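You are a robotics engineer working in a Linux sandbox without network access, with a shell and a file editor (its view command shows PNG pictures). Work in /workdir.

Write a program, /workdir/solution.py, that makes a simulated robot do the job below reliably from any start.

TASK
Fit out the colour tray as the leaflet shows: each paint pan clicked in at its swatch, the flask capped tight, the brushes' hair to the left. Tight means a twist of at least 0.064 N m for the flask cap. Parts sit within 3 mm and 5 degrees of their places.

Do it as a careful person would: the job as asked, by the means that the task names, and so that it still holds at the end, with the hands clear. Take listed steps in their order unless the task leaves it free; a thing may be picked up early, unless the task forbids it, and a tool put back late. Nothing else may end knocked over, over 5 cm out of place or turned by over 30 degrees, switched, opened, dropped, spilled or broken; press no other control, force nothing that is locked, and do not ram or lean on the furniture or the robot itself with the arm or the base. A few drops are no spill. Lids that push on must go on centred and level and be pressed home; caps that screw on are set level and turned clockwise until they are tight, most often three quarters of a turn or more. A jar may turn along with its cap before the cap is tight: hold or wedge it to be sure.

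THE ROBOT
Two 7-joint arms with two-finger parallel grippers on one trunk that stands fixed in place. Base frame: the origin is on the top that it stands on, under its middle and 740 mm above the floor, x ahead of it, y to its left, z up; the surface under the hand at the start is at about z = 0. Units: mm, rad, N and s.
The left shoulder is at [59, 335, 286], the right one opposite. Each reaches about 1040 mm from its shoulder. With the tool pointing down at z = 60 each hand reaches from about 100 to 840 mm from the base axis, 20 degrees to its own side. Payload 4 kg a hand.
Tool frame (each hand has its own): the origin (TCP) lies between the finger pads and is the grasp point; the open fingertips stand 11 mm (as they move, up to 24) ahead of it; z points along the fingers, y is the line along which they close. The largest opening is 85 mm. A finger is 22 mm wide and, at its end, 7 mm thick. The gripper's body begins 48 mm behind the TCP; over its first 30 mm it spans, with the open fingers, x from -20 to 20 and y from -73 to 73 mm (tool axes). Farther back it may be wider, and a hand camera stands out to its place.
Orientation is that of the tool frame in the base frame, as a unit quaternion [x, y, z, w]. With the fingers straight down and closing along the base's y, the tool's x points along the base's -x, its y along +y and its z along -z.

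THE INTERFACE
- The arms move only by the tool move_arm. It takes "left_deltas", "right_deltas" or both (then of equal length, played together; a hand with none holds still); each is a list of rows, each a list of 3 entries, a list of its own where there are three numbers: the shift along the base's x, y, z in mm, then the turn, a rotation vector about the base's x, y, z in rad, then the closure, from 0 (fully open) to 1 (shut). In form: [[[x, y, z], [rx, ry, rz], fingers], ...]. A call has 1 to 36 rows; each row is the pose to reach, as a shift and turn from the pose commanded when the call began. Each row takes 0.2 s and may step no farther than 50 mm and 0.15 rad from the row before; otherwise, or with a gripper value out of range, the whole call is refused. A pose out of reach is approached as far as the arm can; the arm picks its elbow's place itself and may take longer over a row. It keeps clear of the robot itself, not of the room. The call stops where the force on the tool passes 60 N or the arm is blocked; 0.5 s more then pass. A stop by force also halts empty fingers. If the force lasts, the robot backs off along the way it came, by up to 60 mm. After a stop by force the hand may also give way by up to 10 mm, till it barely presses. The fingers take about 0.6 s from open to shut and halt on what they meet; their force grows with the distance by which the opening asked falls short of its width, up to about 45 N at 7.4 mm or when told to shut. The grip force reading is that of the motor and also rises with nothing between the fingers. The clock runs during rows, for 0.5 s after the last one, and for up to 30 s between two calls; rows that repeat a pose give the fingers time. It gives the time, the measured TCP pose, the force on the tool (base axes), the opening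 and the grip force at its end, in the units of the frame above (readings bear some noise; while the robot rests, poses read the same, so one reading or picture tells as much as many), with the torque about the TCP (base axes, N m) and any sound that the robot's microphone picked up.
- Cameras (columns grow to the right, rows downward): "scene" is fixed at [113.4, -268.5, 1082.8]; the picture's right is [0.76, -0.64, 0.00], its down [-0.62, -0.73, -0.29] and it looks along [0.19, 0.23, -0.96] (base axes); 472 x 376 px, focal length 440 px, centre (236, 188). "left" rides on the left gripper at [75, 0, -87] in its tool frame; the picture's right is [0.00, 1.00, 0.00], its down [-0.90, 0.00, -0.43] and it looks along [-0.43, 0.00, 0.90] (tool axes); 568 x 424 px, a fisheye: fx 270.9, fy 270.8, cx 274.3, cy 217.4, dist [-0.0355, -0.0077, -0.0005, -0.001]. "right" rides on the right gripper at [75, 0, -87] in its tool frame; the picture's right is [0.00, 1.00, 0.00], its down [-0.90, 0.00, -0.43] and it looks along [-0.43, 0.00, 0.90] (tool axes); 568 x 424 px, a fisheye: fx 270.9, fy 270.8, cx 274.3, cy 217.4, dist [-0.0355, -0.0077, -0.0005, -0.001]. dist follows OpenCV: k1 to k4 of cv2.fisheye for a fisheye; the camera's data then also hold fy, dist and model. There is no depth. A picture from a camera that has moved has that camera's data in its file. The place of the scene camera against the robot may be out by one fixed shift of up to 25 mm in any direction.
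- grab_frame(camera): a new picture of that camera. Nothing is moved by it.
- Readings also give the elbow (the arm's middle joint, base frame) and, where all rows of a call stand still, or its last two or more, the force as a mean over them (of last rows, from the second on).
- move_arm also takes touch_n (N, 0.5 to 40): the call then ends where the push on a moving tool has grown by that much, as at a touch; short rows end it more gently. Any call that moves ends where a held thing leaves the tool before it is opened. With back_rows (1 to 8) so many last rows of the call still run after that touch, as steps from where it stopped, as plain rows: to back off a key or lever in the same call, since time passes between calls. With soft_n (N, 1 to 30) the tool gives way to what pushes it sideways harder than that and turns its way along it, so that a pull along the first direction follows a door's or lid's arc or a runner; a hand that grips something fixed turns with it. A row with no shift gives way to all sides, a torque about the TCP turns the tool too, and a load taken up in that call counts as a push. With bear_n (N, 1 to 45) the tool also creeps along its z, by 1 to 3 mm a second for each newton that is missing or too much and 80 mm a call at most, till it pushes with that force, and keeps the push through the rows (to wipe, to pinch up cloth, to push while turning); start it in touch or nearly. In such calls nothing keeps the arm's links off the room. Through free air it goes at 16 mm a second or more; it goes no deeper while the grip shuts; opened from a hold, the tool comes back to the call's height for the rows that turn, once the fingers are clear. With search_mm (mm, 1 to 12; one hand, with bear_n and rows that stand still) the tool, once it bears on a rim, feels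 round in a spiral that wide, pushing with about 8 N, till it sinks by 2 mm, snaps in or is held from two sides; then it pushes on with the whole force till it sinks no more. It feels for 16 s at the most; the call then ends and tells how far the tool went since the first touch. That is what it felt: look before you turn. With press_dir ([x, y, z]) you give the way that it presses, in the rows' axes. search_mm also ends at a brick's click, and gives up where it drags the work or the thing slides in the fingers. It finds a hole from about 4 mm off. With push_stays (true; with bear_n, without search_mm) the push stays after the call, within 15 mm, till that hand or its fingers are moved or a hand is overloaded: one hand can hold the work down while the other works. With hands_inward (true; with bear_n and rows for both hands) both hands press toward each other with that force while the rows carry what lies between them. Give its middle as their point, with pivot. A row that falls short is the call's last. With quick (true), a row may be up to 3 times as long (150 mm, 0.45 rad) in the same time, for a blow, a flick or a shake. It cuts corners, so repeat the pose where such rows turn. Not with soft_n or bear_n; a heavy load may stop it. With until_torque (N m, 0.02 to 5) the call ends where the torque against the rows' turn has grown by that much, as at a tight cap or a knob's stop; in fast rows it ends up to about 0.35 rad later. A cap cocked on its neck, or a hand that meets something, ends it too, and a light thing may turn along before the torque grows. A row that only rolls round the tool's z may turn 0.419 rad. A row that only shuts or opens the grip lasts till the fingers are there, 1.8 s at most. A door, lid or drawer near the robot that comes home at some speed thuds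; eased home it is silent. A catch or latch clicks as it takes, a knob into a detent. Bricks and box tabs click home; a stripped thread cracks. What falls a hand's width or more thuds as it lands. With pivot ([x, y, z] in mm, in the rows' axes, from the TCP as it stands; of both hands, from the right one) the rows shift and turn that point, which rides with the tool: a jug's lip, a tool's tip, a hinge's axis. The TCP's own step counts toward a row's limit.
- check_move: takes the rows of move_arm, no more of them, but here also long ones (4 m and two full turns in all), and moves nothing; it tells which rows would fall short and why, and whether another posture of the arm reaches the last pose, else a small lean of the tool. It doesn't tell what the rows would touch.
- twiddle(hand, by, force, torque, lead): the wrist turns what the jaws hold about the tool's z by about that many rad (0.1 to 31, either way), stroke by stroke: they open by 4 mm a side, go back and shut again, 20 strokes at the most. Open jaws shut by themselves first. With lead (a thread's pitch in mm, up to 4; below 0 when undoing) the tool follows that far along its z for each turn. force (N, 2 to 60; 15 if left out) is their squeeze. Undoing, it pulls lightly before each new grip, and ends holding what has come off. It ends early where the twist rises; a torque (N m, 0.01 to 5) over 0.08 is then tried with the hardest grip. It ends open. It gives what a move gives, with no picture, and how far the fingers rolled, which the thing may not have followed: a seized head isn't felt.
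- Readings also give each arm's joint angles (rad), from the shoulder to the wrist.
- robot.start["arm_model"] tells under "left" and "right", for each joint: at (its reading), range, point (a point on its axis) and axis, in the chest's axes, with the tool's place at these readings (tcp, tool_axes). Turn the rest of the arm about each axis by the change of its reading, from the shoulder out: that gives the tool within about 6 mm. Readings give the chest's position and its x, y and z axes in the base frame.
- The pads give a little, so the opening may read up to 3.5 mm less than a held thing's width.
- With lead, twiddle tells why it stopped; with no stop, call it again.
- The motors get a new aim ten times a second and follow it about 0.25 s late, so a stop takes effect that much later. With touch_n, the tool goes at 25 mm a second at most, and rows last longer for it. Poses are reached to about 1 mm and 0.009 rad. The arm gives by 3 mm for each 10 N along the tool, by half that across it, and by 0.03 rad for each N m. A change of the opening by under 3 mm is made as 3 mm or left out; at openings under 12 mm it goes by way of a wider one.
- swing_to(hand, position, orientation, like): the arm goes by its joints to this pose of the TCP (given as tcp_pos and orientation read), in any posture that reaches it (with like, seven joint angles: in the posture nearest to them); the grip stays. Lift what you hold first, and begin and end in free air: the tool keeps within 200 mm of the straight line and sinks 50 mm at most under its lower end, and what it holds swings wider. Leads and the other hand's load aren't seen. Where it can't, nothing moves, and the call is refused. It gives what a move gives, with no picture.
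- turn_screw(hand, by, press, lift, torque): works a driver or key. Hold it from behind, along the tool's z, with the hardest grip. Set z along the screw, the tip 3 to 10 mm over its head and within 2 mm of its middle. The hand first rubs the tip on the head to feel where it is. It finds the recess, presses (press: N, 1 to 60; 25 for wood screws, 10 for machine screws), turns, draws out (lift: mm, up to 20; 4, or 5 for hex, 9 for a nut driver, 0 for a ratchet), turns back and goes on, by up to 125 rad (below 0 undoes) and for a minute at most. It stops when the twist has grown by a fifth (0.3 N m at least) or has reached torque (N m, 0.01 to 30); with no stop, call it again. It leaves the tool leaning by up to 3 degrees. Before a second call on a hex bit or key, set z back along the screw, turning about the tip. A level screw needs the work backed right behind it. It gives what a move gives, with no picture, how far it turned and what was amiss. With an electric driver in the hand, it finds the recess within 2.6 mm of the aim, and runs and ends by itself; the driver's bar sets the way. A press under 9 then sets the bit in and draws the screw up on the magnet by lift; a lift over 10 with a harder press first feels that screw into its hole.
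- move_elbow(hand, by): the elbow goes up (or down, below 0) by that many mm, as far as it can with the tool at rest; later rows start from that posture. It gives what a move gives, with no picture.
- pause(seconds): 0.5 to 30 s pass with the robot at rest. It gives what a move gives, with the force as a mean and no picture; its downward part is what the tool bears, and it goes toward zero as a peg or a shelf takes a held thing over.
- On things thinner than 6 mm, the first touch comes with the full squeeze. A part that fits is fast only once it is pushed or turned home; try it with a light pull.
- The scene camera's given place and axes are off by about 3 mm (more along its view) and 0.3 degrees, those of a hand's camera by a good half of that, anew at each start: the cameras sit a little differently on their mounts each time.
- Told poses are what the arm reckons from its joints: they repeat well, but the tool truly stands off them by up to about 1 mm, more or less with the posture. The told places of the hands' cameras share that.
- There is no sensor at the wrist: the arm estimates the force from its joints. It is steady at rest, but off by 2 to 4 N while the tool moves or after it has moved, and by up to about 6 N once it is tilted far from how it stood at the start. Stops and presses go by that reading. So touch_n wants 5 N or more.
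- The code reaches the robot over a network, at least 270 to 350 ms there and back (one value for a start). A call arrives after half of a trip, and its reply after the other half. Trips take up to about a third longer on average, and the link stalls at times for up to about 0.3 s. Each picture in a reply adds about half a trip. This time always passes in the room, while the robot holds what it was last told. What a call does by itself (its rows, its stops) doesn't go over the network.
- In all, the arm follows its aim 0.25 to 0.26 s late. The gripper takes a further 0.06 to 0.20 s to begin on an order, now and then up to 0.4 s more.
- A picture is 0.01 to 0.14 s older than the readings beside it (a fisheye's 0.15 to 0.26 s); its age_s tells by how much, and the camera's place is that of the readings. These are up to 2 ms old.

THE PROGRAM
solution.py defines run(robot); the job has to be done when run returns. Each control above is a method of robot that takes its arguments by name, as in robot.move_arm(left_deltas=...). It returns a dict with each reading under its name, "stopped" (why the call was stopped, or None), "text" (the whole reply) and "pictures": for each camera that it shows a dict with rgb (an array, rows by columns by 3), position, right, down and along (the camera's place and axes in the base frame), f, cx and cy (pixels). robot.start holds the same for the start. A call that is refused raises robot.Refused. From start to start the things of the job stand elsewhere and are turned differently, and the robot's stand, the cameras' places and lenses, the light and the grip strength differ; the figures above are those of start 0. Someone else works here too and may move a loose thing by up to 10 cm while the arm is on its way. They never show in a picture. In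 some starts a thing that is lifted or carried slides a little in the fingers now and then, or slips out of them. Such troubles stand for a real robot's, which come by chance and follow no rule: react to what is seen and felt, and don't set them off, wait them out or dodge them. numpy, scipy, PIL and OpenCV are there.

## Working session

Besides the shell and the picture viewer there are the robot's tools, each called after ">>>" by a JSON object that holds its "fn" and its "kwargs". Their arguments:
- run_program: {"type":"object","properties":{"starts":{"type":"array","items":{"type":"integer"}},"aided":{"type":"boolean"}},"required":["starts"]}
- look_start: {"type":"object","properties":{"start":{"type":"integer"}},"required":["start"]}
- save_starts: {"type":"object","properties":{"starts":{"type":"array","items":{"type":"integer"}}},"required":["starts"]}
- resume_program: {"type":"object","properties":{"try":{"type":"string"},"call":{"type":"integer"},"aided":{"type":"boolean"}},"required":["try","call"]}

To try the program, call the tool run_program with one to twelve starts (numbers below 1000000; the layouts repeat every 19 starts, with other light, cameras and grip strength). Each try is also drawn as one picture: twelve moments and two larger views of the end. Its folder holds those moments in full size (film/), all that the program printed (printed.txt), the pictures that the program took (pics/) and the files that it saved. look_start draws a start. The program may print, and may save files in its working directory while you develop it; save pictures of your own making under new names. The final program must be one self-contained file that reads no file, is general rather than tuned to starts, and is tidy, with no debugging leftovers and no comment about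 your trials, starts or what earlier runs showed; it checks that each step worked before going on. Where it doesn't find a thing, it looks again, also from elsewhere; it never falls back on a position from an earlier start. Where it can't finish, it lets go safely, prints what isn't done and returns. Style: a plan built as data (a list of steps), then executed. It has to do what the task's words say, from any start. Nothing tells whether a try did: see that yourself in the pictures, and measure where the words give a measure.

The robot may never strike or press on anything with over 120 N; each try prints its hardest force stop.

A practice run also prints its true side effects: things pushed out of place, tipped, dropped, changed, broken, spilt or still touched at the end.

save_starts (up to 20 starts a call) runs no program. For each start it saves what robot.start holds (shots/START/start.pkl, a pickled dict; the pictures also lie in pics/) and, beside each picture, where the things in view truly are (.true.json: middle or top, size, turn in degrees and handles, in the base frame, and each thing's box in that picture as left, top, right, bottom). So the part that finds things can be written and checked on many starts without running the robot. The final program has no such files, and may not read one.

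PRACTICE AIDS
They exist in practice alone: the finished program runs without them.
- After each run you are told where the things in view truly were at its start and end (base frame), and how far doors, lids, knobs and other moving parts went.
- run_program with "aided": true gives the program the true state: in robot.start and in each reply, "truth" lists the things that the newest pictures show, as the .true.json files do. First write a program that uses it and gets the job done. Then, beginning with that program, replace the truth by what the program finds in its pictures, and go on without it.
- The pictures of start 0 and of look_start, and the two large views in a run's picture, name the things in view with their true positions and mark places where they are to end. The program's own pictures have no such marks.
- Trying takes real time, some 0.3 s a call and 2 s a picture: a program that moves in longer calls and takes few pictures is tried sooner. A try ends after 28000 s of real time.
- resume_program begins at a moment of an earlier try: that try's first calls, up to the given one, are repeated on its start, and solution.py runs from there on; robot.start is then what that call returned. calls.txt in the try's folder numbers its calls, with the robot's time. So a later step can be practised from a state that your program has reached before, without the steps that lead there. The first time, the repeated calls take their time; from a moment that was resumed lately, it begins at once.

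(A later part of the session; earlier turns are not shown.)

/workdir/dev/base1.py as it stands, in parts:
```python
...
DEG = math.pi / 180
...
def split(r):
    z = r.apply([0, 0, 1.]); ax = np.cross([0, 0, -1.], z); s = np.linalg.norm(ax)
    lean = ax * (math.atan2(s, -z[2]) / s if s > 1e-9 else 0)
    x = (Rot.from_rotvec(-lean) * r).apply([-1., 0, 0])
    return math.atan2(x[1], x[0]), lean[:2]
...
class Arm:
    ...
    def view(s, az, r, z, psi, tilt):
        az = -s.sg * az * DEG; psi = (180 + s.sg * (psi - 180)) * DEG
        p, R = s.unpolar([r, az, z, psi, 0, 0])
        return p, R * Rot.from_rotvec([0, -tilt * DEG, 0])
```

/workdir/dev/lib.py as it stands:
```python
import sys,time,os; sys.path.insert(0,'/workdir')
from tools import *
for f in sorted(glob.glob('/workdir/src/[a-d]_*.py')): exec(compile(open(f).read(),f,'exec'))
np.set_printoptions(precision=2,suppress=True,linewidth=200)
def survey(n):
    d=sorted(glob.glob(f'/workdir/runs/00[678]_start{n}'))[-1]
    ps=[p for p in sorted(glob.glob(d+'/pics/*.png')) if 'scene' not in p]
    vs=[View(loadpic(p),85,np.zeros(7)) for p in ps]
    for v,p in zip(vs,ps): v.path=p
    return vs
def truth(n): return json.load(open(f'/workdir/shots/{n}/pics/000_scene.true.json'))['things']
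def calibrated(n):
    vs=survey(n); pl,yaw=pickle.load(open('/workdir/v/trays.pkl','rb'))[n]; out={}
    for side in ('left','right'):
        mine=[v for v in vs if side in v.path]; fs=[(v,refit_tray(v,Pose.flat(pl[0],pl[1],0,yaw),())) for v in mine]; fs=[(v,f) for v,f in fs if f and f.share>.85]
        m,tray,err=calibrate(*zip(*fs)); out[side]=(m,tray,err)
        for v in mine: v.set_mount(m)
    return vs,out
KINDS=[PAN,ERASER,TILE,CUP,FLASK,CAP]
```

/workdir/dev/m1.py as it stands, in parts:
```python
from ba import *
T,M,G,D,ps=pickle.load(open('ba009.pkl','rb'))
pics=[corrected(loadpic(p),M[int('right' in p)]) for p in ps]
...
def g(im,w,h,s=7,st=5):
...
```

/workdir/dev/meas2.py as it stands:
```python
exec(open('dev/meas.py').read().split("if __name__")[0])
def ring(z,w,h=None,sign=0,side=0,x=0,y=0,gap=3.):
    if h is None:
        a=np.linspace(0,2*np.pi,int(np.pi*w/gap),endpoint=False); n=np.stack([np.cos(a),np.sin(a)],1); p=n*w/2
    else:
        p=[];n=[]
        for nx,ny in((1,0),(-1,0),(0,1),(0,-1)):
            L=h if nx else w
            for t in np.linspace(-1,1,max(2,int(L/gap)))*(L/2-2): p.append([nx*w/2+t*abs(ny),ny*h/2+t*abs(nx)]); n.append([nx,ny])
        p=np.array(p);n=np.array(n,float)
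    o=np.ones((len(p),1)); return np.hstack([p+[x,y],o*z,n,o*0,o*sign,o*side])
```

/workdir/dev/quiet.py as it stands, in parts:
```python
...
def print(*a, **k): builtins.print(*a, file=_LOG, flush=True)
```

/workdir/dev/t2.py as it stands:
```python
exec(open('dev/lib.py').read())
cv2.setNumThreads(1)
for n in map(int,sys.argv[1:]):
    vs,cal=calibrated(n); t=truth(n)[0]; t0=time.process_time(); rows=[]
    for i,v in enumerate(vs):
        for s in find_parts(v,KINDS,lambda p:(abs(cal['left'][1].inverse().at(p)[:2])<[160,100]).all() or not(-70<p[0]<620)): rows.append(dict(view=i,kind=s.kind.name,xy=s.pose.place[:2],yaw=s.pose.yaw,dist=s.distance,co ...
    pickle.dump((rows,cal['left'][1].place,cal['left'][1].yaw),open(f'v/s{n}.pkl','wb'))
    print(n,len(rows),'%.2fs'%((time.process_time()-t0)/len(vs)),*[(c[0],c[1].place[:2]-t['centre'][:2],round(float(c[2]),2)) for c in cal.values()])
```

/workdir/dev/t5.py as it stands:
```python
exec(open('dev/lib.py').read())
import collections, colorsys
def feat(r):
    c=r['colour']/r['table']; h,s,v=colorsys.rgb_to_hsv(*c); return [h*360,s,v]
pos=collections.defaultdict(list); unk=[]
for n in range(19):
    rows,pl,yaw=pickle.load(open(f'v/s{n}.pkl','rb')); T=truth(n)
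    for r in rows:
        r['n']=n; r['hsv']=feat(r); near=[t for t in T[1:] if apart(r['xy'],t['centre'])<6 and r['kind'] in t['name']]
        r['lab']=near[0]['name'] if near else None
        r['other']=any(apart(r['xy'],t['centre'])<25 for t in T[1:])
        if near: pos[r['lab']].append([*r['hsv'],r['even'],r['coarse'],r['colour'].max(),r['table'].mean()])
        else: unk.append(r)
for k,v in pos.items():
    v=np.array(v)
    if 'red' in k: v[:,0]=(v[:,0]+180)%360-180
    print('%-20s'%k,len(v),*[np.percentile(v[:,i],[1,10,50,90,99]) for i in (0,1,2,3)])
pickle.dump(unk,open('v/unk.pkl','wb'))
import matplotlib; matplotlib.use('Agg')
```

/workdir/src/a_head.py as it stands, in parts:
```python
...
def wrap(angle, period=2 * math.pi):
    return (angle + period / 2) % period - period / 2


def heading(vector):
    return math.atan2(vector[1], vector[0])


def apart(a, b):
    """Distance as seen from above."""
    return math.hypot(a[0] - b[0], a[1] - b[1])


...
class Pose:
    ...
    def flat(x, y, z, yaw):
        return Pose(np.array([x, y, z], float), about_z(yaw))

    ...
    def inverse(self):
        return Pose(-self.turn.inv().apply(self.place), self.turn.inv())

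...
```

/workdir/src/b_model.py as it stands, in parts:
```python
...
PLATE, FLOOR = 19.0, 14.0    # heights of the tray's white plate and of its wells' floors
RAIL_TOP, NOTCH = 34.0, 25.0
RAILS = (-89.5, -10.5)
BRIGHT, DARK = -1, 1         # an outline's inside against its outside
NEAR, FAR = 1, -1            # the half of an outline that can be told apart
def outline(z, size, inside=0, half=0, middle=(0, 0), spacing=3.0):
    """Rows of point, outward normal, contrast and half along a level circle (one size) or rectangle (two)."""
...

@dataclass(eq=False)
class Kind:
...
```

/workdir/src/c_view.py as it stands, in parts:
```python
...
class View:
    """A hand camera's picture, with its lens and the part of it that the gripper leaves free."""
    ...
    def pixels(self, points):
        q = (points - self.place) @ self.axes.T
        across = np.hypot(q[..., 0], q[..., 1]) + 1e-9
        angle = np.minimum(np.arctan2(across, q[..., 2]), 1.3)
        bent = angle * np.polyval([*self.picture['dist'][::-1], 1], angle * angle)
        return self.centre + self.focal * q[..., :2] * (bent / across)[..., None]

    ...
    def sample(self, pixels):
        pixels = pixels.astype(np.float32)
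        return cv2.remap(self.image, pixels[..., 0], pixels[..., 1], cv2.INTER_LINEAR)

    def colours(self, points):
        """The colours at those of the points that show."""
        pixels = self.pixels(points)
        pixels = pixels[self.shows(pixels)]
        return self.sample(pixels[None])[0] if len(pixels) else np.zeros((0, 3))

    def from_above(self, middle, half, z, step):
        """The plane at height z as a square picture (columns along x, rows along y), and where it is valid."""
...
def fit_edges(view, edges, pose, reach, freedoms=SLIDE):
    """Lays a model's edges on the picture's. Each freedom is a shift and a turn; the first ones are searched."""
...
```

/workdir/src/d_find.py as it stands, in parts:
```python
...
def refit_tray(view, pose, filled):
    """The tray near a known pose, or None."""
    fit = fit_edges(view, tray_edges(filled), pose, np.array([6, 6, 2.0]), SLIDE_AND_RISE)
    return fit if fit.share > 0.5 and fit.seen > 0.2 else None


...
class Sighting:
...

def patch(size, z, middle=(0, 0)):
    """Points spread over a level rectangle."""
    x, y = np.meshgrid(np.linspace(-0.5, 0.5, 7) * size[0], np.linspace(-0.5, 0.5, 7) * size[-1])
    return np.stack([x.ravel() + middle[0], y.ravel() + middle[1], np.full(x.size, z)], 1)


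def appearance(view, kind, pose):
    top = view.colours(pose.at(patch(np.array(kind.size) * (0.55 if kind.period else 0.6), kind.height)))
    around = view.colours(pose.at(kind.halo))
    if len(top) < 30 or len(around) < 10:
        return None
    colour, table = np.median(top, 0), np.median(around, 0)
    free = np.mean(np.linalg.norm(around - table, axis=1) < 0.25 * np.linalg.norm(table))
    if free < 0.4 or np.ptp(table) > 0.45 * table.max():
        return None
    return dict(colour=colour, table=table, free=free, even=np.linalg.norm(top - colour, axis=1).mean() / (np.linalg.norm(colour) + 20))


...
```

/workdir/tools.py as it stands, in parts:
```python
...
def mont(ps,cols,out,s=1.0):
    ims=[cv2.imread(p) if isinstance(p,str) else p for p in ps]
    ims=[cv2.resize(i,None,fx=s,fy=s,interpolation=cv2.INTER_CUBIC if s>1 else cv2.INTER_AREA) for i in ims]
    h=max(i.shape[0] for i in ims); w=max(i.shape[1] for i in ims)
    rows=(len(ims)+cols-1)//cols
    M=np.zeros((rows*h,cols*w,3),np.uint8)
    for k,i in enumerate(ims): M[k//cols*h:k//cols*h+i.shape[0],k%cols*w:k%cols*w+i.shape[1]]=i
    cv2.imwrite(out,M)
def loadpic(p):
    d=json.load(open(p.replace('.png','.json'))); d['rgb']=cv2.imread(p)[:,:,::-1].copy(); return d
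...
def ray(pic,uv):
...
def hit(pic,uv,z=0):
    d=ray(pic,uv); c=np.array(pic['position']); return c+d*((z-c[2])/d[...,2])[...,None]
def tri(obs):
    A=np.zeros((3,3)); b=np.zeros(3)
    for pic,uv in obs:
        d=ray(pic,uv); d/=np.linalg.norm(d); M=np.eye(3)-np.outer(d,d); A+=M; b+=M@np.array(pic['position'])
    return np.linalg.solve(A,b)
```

View /workdir/v/a.png

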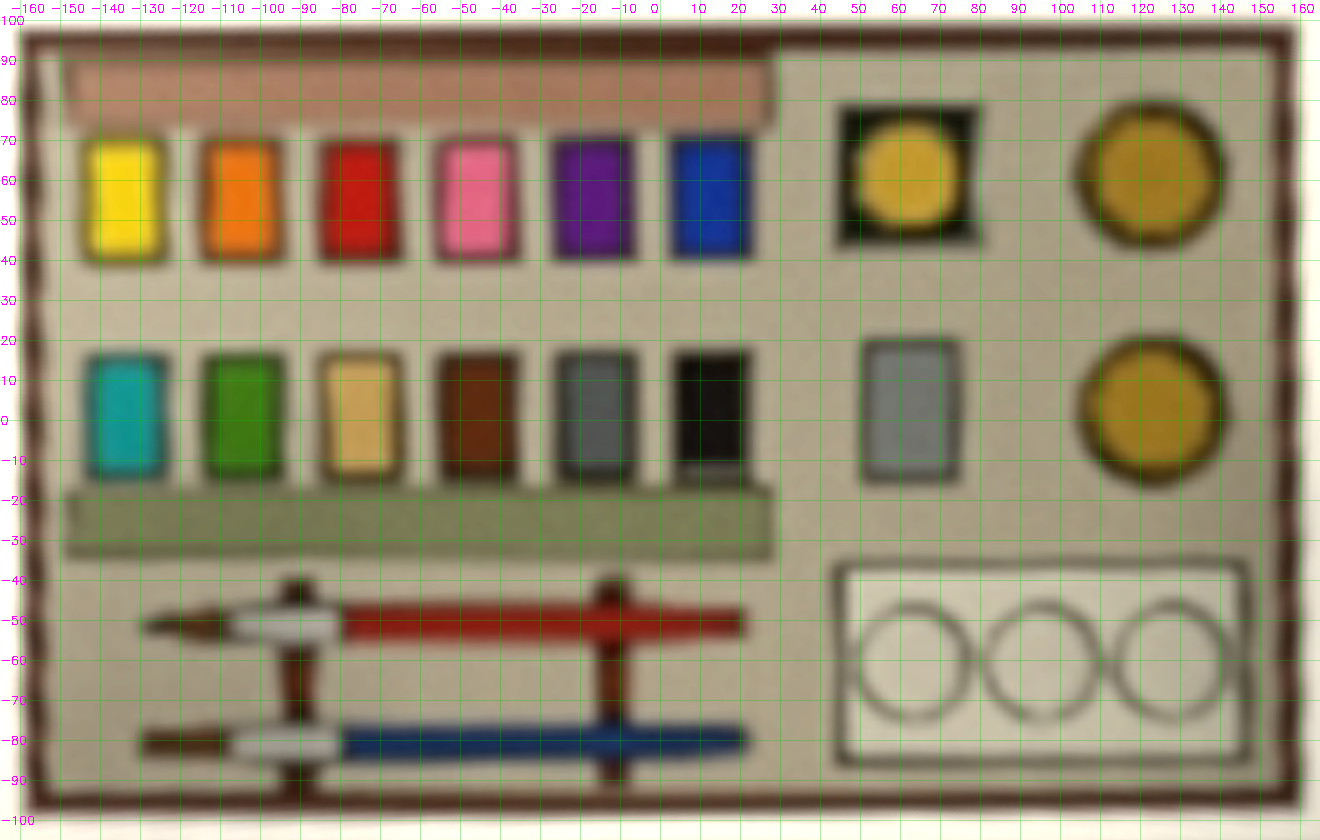

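```bash
cd /workdir && cat > dev/m7.py <<'EOF'
exec(open('dev/lib.py').read())
s=4;X,Y=np.meshgrid((np.arange(330*s)+.5)/s-165,105-(np.arange(210*s)+.5)/s)
def rect(v,H):
    q=np.dstack([X,Y,np.ones_like(X)])@H.T; q/=q[...,2:]; uv=v.pixels(v.place+q@v.axes*100).astype(np.float32)
    return cv2.remap(v.picture['rgb'].astype(np.float32),uv[...,0],uv[...,1],cv2.INTER_CUBIC)
def centre(o,x,y,w,h):
    # the point about which the patch is most symmetric
    c=np.array([(x+165)*s-.5,(105-y)*s-.5]); best=[]
    for dx in np.arange(-10,10.1,.5):
        for dy in np.arange(-10,10.1,.5):
            p=cv2.getRectSubPix(o.mean(2),(int(w*s),int(h*s)),(c[0]+dx,c[1]+dy)); d=p-p[::-1,::-1]; 
            best.append(((d**2).mean(),x+dx/s,y-dy/s))
    return min(best)[1:]
for name,box in (('010',(160,70,380,215)),('017',(60,75,275,225)),('008',None)):
    if not box: continue
    p=loadpic(f'runs/003_start18/pics/{name}_right.png'); v=View(p,85,np.zeros(7))
    im=p['rgb'].astype(int).sum(2); m=np.zeros(im.shape,np.uint8); m[box[1]:box[3],box[0]:box[2]]=im[box[1]:box[3],box[0]:box[2]]<330
    m=cv2.morphologyEx(m,cv2.MORPH_OPEN,np.ones((2,2))); m=cv2.morphologyEx(m,cv2.MORPH_CLOSE,np.ones((3,3)))
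    cn=cv2.findContours(m,cv2.RETR_EXTERNAL,cv2.CHAIN_APPROX_NONE)[0]; c=max(cn,key=cv2.contourArea)[:,0].astype(float)
    cs=np.array([c[np.argmax(c@d)] for d in ([1,-1],[-1,-1],[-1,1],[1,1])]); d=ray(p,cs)@v.axes.T; n=d[:,:2]/d[:,2:]
    H=cv2.getPerspectiveTransform(np.float32([[-158,-97],[158,-97],[158,97],[-158,97]]),np.float32(n))
    nom=[(x,y,26,36) for x,y in PAN_WELLS]+[(122,60,44,44),(122,2,44,44),(62,2,30,42),(94,-60,108,56)]
    for it in range(2):
        o=rect(v,H); got=np.array([centre(o,*a) for a in nom]); N=np.array(nom)[:,:2].astype(float)
        G=cv2.findHomography(N,got)[0]; H=H@G
    print(name,cs.ravel(),'res',np.abs(got-N).mean(0)); o=rect(v,H); x=X[0]
    for y in (-50,-79):
        r=o[np.abs(Y[:,0]-y)<1.5].mean(0); gr=np.linalg.norm(r[6:]-r[:-6],axis=1); xs=x[3:-3]
        print(y,[round(float(xs[i]),1) for i in range(8,len(gr)-8) if gr[i]==gr[i-8:i+9].max() and gr[i]>9 and -140<xs[i]<35])
    print('rails',[np.round(centre(o,x0,-64.5,20,10),1)[0] for x0 in (-90,-11)],'brush y',[np.round(centre(o,-45,y0,20,16),1)[1] for y0 in (-50,-79)])
EOF
python3 dev/m7.py; cat > dev/m8.py <<'EOF'
exec(open('dev/meas3.py').read().split("if __name__")[0])
for y,nm in ((519,'red'),(482,'blue')):
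    obs=[]
    for k in (8,10,11,12):
        v=V[k]
        for z in (16,):
            t=np.arange(-90,90,.25); P=np.stack([np.full_like(t,y),-130-t,np.full_like(t,z)],1); r=np.mean([v.sample(v.pixels(P+[d,0,0])[None])[0] for d in (-1,0,1)],0)
            gr=np.linalg.norm(r[6:]-r[:-6],axis=1); xs=t[3:-3]
            print(nm,k,v.place,[round(float(xs[i]),1) for i in range(8,len(gr)-8) if gr[i]==gr[i-8:i+9].max() and gr[i]>25])
EOF
python3 dev/m8.py
```

```text
Still running in the background as job /tmp/bash_jobs.1000/e5ccd22c2f2d (pid 2559).
```

```bash
cd /workdir && kill -- -$(cat /tmp/bash_jobs.1000/e5ccd22c2f2d/pid); sed -i 's/p=cv2.getRectSubPix(o.mean(2),/p=cv2.getRectSubPix(gm,/; s/best=\[\]$/best=[]; gm=o.mean(2)/' dev/m7.py && timeout 200 python3 dev/m7.py; timeout 100 python3 dev/m8.py
```

```text
010 [364.  92. 189.  90. 192. 192. 358. 193.] res [0.23 0.45]
-50 [-129.1, -106.9, -79.9, 20.6]
-79 [-129.4, -106.6, -79.9, 21.1]
rails [np.float64(-90.4), np.float64(-12.5)] brush y [np.float64(-48.5), np.float64(-78.4)]
017 [191.  91.  67. 115.  74. 196. 193. 193.] res [0.57 0.86]
-50 [-128.9, -122.9, -106.4, -80.9, 19.9]
-79 [-130.9, -106.6, -81.4, 21.6]
rails [np.float64(-90.5), np.float64(-12.2)] brush y [np.float64(-47.9), np.float64(-76.5)]
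python3.13: can't open file '/workdir/dev/m8.py': [Errno 2] No such file or directory
```

```bash
cd /workdir && cat > dev/m8.py <<'EOF'
exec(open('dev/lib.py').read())
sys.path.insert(0,'dev')
from m1 import g
T,M,G,D,ps=pickle.load(open('ba009.pkl','rb'))
V=[View(loadpic(p),85,M[int('right' in p)]) for p in ps]
ims=[]
def plane(v,tray,o,a,b,w,h,s):
    X,Y=np.meshgrid((np.arange(int(w*s))+.5)/s-w/2,h/2-(np.arange(int(h*s))+.5)/s)
    P=np.array(o)+X[...,None]*np.array(a)+Y[...,None]*np.array(b); uv=v.pixels(tray.at(P.reshape(-1,3))).reshape(*X.shape,2).astype(np.float32)
    return np.clip(cv2.remap(v.picture['rgb'],uv[...,0],uv[...,1],cv2.INTER_CUBIC)*1.25,0,255).astype(np.uint8)
for k,x,face in ((13,-90,-86),(14,-90,-86),(15,-12,-16),(16,-12,-16),(21,-90,-86)):
    f=refit_tray(V[k],Pose.flat(T[0],T[1],0,T[2]),()); t=f.pose; print(k,f.share,t.place,t.inverse().at(V[k].place))
    cam=t.inverse().at(V[k].place); x=-90 if abs(cam[0]+90)<abs(cam[0]+12) else -12
    if k in (14,15): x=(-90 if k==14 else -12); 
    fx=x+4*np.sign(cam[0]-x)
    a=g(plane(V[k],t,(x,-64,34),(0,1,0),(-1,0,0),64,20,9),64,20,9,2); b=g(plane(V[k],t,(fx,-64,28),(0,1,0),(0,0,1),64,20,9),64,20,9,2)
    cv2.putText(a,f'{k} x={x}',(400,170),0,.6,(0,255,255),2); ims.append(np.vstack([a,b]))
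mont(ims,3,'v/a.png')
EOF
timeout 100 python3 dev/m8.py
```

```text
13 0.9796437659033079 [ 345.88 -140.03    0.68] [-91.49 -67.14 168.5 ]
14 0.9531615925058547 [ 346.02 -139.55    0.53] [-156.28  -67.95  109.68]
15 0.9230769230769231 [ 345.51 -140.49    0.34] [ 59.42 -66.8  110.76]
16 0.9846625766871165 [ 346.08 -140.3     0.52] [-47.72 -24.06 158.85]
21 0.9588377723970944 [ 344.06 -140.23    1.03] [-107.64  -62.    153.8 ]
```

View /workdir/v/a.png

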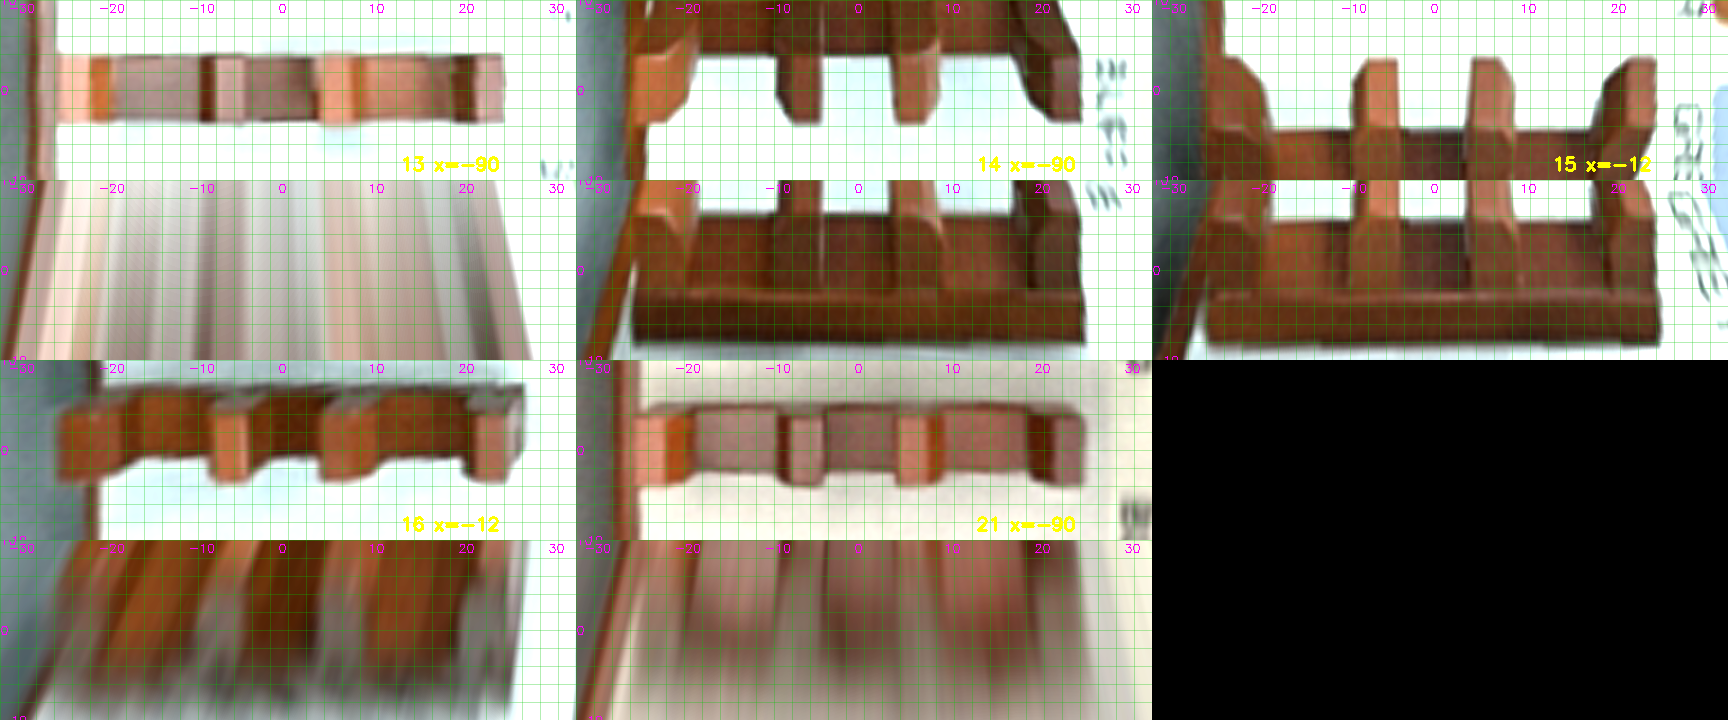

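```bash
cd /workdir && cat > dev/m9.py <<'EOF'
exec(open('dev/lib.py').read())
vs,cal=calibrated(0); ims=[]
def draw(v,box,s=3):
    im=cv2.resize(v.picture['rgb'][box[1]:box[3],box[0]:box[2],::-1],None,fx=s,fy=s,interpolation=cv2.INTER_CUBIC); im=np.clip(255*(im/255.)**.6,0,255).astype(np.uint8)
    for x in range(box[0],box[2],20): cv2.putText(im,str(x),((x-box[0])*s,12),0,.4,(0,255,255),1); cv2.line(im,((x-box[0])*s,14),((x-box[0])*s,22),(0,255,255),1)
    for y in range(box[1],box[3],20): cv2.putText(im,str(y),(0,(y-box[1])*s+4),0,.4,(0,255,255),1)
    for z in (0,50,100,150,200):
        u=(v.pixels(np.array([0,0,z*1.]))-box[:2])*s; cv2.circle(im,tuple(int(a) for a in u),3,(0,0,255),-1)
    return im
print([(i,v.path[-13:],v.place) for i,v in enumerate(vs)])
mont([draw(vs[4],(340,40,568,280)),draw(vs[8],(0,40,228,280))],2,'v/a.png')
EOF
timeout 100 python3 dev/m9.py
```

```text
[(0, '/000_left.png', array([343.78, 195.22, 413.41])), (1, '000_right.png', array([ 404.1 , -260.3 ,  410.27])), (2, '006_right.png', array([ 391.37, -263.78,  336.29])), (3, '008_right.png', array([ 279.79, -275.21,  303.1 ])), (4, '011_right.png', array([ 125.03, -103.77,  302.51])), (5, '014_right.png', array([308.53, -66.92, 330.37])), (6, '/018_left.png', array([389.12, 265.34, 331.59])), (7, '/020_left.png', array([275.53, 276.41, 298.28])), (8, '/024_left.png', array([124.69, 107.11, 298.09])), (9, '/028_left.png', array([307.97,  69.98, 325.31]))]
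```

View /workdir/v/a.png

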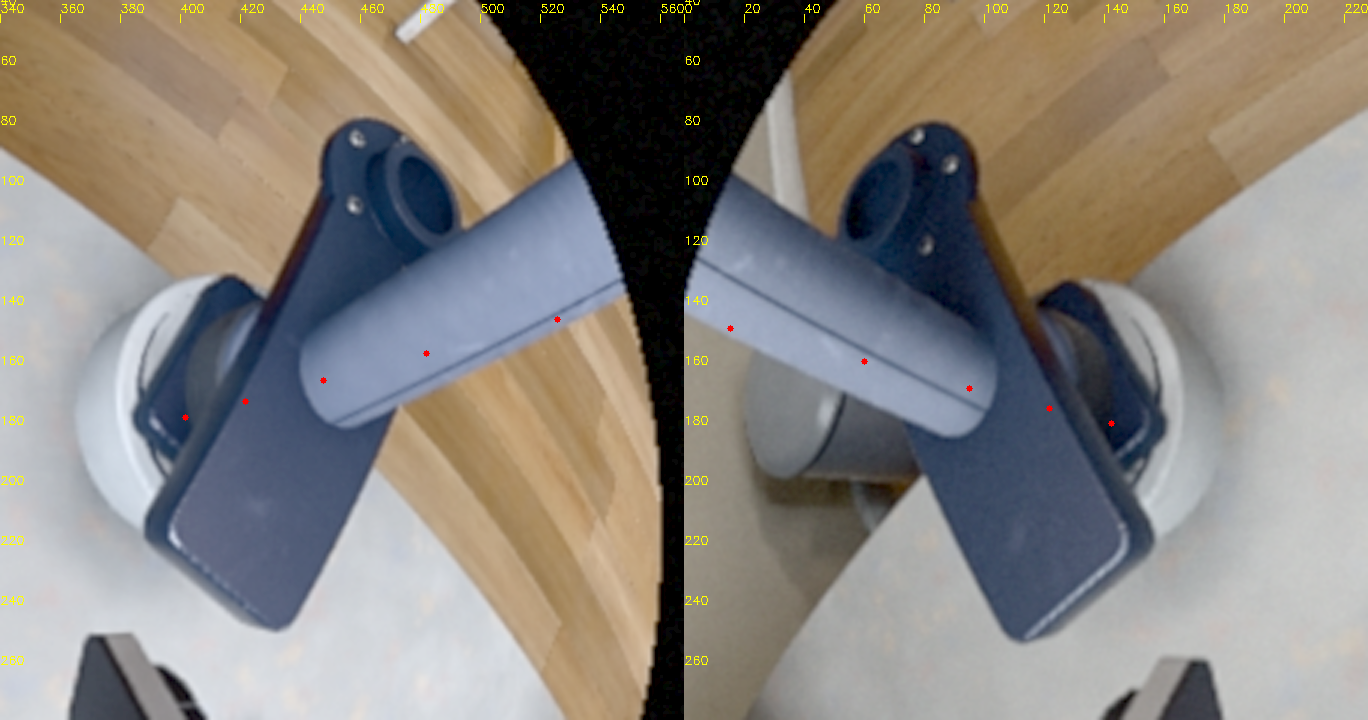

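```bash
cd /workdir && python3 - <<'EOF'
exec(open('dev/lib.py').read())
vs,cal=calibrated(0); a,b=vs[4].picture,vs[8].picture
for n,u,v in (('corner-',(395,218),(112,253)),('corner+',(432,250),(148,218)),('pole',(452,166),(92,169)),('ring',(479,104),(65,106)),('back',(460,80),(82,81))): print(n,tri([(a,u),(b,v)]))
print(hit(a,(365,180),0),hit(b,(178,180),0), hit(a,(385,215),0))
EOF
python3 - <<'EOF'
s=open('/workdir/src/b_model.py').read()
s=s[:s.index('@dataclass(eq=False)')]
s=s.replace("RAILS = (-89.5, -10.5)","RAILS = (-90, -12)")
s+='''def patch(z, size, middle=(0, 0)):
    """Points spread over a level rectangle."""
    x, y = np.meshgrid(np.linspace(-0.5, 0.5, 7) * size[0], np.linspace(-0.5, 0.5, 7) * size[1])
    return np.stack([x.ravel() + middle[0], y.ravel() + middle[1], np.full(x.size, z)], 1)


def brush_edges():
    """The handle's sides and end, and both ends of the ferrule; the hair points along -x."""
    sides = [(x, 4.5 * side, 4.5, 0, side, 0, 0, 0) for x in range(-22, 48, 4) for side in (-1, 1)]
    ends = [(x, y, z, way, 0, 0, inside, 0) for y in np.linspace(-1.5, 1.5, 6)
            for x, z, way, inside in ((-53.2, 7.5, -1, BRIGHT), (-25, 8.5, 1, BRIGHT), (75, 5, 1, 0))]
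    return np.array(sides + ends, float)


@dataclass(eq=False)
class Kind:
    """A sort of part. Its own origin is the middle of its foot."""
    name: str
    size: tuple          # seen from above: a diameter, or lengths along its x and y
    height: float        # of the top that is seen from above
    edges: np.ndarray
    face: np.ndarray     # points that show its colour
    well: tuple
    tips: float          # how far over its foot the fingertips end when it is gripped

    @property
    def period(self):
        """The turn after which it looks the same."""
        return 0 if len(self.size) == 1 else math.pi / 2 if self.size[0] == self.size[1] else math.pi

    @property
    def radius(self):
        return np.linalg.norm(self.size) / 2

    @functools.cached_property
    def halo(self):
        """Points all round it, a little way off."""
        return outline(self.height, tuple(length + 22 for length in self.size), spacing=5)[:, :3]


NECK = outline(52, (18,), BRIGHT, spacing=2)
PAN = Kind('pan', (19, 30), 11,
           np.vstack([outline(11, (16.5, 27.5), DARK, spacing=2), outline(11, (19.2, 30.2), BRIGHT, spacing=2)]),
           patch(11, (10, 17)), (19.8, 30.8), 6.0)
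ERASER = Kind('eraser', (22, 34), 16, outline(15.7, (22, 34), spacing=2), patch(16, (13, 22)), (23.2, 35.2), 7.5)
TILE = Kind('tile', (100, 48), 15, outline(14.7, (100, 48), BRIGHT), patch(15, (80, 36)), (101.3, 49.1), 6.5)
CUP = Kind('cup', (37,), 28, outline(28, (37,), spacing=2), patch(28, (22, 22)), (33.1,), 12.0)
FLASK = Kind('flask', (34, 34), 42,
             np.vstack([outline(41.5, (33.7, 33.7), 0, FAR), NECK, outline(0.5, (33.7, 33.7), DARK, NEAR)]),
             outline(42, (27, 27), spacing=2)[:, :3], (35.2, 35.2), 22.0)
CAP = Kind('cap', (25.5,), 13, np.vstack([outline(12.7, (25.3,), spacing=2), outline(0.3, (25.5,), DARK, NEAR)]),
           patch(13, (14, 14)), (), 3.0)
BRUSH = Kind('brush', (150, 9), 9, brush_edges(), patch(5, (70, 5), (15, 0)), (), -1.0)

# Hue (degrees), saturation and brightness against the grey table.
PAINTS = {
    'yellow': (51, 0.46, 1.62), 'orange': (23, 0.52, 1.57), 'red': (2, 0.68, 1.66), 'pink': (338, 0.30, 1.54),
    'purple': (270, 0.60, 1.54), 'blue': (229, 0.59, 1.47), 'teal': (185, 0.61, 1.43), 'green': (100, 0.61, 1.31),
    'buff': (39, 0.27, 1.55), 'umber': (18, 0.54, 1.05), 'grey': (217, 0.12, 1.27), 'black': (225, 0.11, 0.49)}

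PAN_WELLS = [(-132 + 29 * k, y) for y in (55, 1) for k in range(6)]
SWATCHES = [(x, 83.4 if y > 30 else -22.4) for x, y in PAN_WELLS]
WELLS = {**{well: PAN for well in PAN_WELLS},
         (62, 2): ERASER, (94, -60): TILE, (122, 60): CUP, (122, 2): CUP, (62, 60): FLASK}


def tray_edges(filled):
    parts = [outline(PLATE, (306.4, 184.3), BRIGHT, spacing=7)]
    parts += [outline(PLATE, kind.well, DARK, middle=well, spacing=6)
              for well, kind in WELLS.items() if well not in filled]
    parts += [outline(PLATE, (21.8, 9.8), DARK, middle=swatch, spacing=8) for swatch in SWATCHES]
    return np.vstack(parts)


'''
open('/workdir/src/b_model.py','w').write(s)
s=open('/workdir/src/d_find.py').read()
a=s.index('def patch('); b=s.index('def appearance')
s=s[:a]+s[b:]
s=s.replace("top = view.colours(pose.at(patch(np.array(kind.size) * (0.55 if kind.period else 0.6), kind.height)))","top = view.colours(pose.at(kind.face))")
s+='''def find_brushes(view):
    """Red and blue handles of a brush's length, each with the hair's end told by its ferrule."""
    step = 1.5
    image, valid, points = view.from_above(view.place + 90 * view.axes[2], 400, 16, step)
    hue, saturation, _ = cv2.split(cv2.cvtColor(image * (128 / np.median(image[valid], 0)).astype(np.float32),
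                                                cv2.COLOR_RGB2HSV))
    found = []
    for wanted, tolerance in ((0, 11), (218, 20)):
        mask = valid & (np.abs(wrap(hue - wanted, 360)) < tolerance) & (saturation > 0.4)
        mask = cv2.morphologyEx(mask.astype(np.uint8), cv2.MORPH_CLOSE, np.ones((3, 3)))
        for contour in cv2.findContours(mask, cv2.RETR_EXTERNAL, cv2.CHAIN_APPROX_NONE)[0]:
            cells = contour[:, 0]
            if not (80 < step * max(cv2.minAreaRect(cells)[1]) < 120 and step * min(cv2.minAreaRect(cells)[1]) < 16):
                continue
            rim = points[cells[:, 1], cells[:, 0]]
            axis = np.linalg.svd(rim - rim.mean(0), full_matrices=False)[2][0]
            for way in (axis, -axis):
                x, y, _ = rim.mean(0) - 24 * way
                fit = fit_edges(view, BRUSH.edges, Pose.flat(x, y, 11.5, heading(way)), np.array([5, 5, 2.0]))
                ferrule, handle = (view.colours(fit.pose.at(p)) for p in (patch(7, (18, 3), (-39, 0)), BRUSH.face))
                if fit.share > 0.5 and min(len(ferrule), len(handle)) > 20:
                    table=np.median(image[valid], 0)
                    found.append(Sighting(BRUSH, fit.pose, fit.share, np.linalg.norm(view.place - fit.pose.place), np.median(handle, 0), dict(table=table,fer=np.median(ferrule,0)/table,share=fit.share,coarse=fit.share,free=1,even=0)))
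    return found


'''
open('/workdir/src/d_find.py','w').write(s)
s=open('/workdir/dev/t2.py').read()
s=s.replace("or not(-70<p[0]<620))","or not(-70<p[0]<620))+find_brushes(v)")
open('/workdir/dev/t2.py','w').write(s)
EOF
cd /workdir; (timeout 250 python3 dev/t2.py 0 1 2 3 4 5 6 7 8 9 > v/o1.txt &  timeout 250 python3 dev/t2.py 10 11 12 13 14 15 16 17 18 > v/o2.txt; wait); cut -c1-14 v/o1.txt v/o2.txt | tr '\n' ';'; sed -i '/matplotlib/d' dev/t5.py; python3 dev/t5.py | grep -v "paint" | cut -c1-200; python3 - <<'EOF'
exec(open('dev/lib.py').read())
import colorsys
A=[];B=[]
for n in range(19):
    rows,pl,yaw=pickle.load(open(f'v/s{n}.pkl','rb')); T=[t for t in truth(n) if 'brush' in t['name']]; cnt=[0,0]
    for r in rows:
        if r['kind']!='brush': continue
        m=[i for i,t in enumerate(T) if apart(r['xy'],t['centre'])<6]
        h=colorsys.rgb_to_hsv(*r['fer']); row=[r['share'],h[1],h[2]]
        if m: cnt[m[0]]+=1; A.append(row+[*(r['xy']-T[m[0]]['centre'][:2]),wrap(r['yaw']-T[m[0]]['yaw']*DEG)/DEG])
        else: B.append(row)
    print(n,cnt,end='; ')
print(); print(np.percentile(A,[0,5,50,95,100],axis=0).T); print(len(B)); print(np.percentile(B,[0,5,50,95,100],axis=0).T); print(sum((b[1]<.25 and b[2]>1.1) for b in B))
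EOF
```

```text
corner- [ 71.32 -26.16 105.28]
corner+ [ 69.85  21.3  103.87]
pole [ -0.3   -2.76 108.43]
ring [-82.32  -2.61 115.8 ]
back [-171.95   -4.02   44.49]
[ 29.67 -41.38   0.  ] [25.29 35.55  0.  ] [48.56  2.76  0.  ]
0 393 0.99s (a;1 301 0.91s (a;2 294 0.83s (a;3 326 0.90s (a;4 331 0.66s (a;5 431 0.85s (a;6 311 0.95s (a;7 334 0.94s (a;8 357 0.94s (a;9 306 0.81s (a;10 273 0.85s (;11 371 0.98s (;12 424 0.96s (;13 325 0.87s (;14 349 0.58s (;15 303 0.75s (;16 324 0.97s (;17 372 0.97s (;18 287 0.82s (;red pocket brush     87 [ 1.75  2.79  4.84  7.93 14.49] [0.41 0.45 0.65 0.72 0.74] [0.75 1.17 1.34 1.9  2.28] [0. 0. 0. 0. 0.]
blue pocket brush    111 [216.7  217.42 219.53 222.46 224.54] [0.36 0.44 0.6  0.65 0.7 ] [0.82 1.03 1.23 1.78 2.34] [0. 0. 0. 0. 0.]
china mixing tile    53 [  3.69  28.46 109.97 232.2  267.4 ] [0.   0.01 0.04 0.09 0.12] [2.13 2.26 2.62 3.07 3.27] [0.05 0.07 0.09 0.12 0.14]
brass dipper cup     143 [35.77 37.2  40.32 43.22 47.06] [0.5  0.59 0.95 0.98 0.99] [0.59 0.77 1.32 2.21 2.88] [0.07 0.09 0.15 0.31 0.43]
square water flask   54 [ 39.16  89.66 135.69 163.85 286.34] [0.03 0.07 0.2  0.3  0.35] [0.4  0.43 0.52 0.92 1.3 ] [0.07 0.12 0.21 0.28 0.33]
putty eraser         85 [170.77 206.92 212.25 215.88 219.89] [0.04 0.07 0.1  0.13 0.19] [1.5  1.58 1.7  1.91 2.1 ] [0.   0.01 0.01 0.02 0.03]
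0 [4, 4]; 1 [5, 7]; 2 [3, 4]; 3 [6, 6]; 4 [3, 4]; 5 [6, 7]; 6 [6, 8]; 7 [5, 8]; 8 [6, 7]; 9 [3, 4]; 10 [2, 5]; 11 [4, 5]; 12 [5, 5]; 13 [6, 8]; 14 [4, 4]; 15 [6, 8]; 16 [6, 8]; 17 [4, 5]; 18 [3, 4]; 
[[ 0.52  0.57  0.7   0.91  0.98]
 [ 0.01  0.01  0.05  0.22  0.4 ]
 [ 0.67  1.01  1.35  1.89  2.67]
 [-5.04 -1.33  0.43  4.56  5.35]
 [-3.53 -2.17 -0.53  1.87  3.48]
 [-1.65 -0.97 -0.06  1.3   2.31]]
147
[[0.52 0.52 0.61 0.76 0.83]
 [0.01 0.02 0.07 0.22 0.46]
 [0.56 0.75 0.95 1.55 2.12]]
42
```

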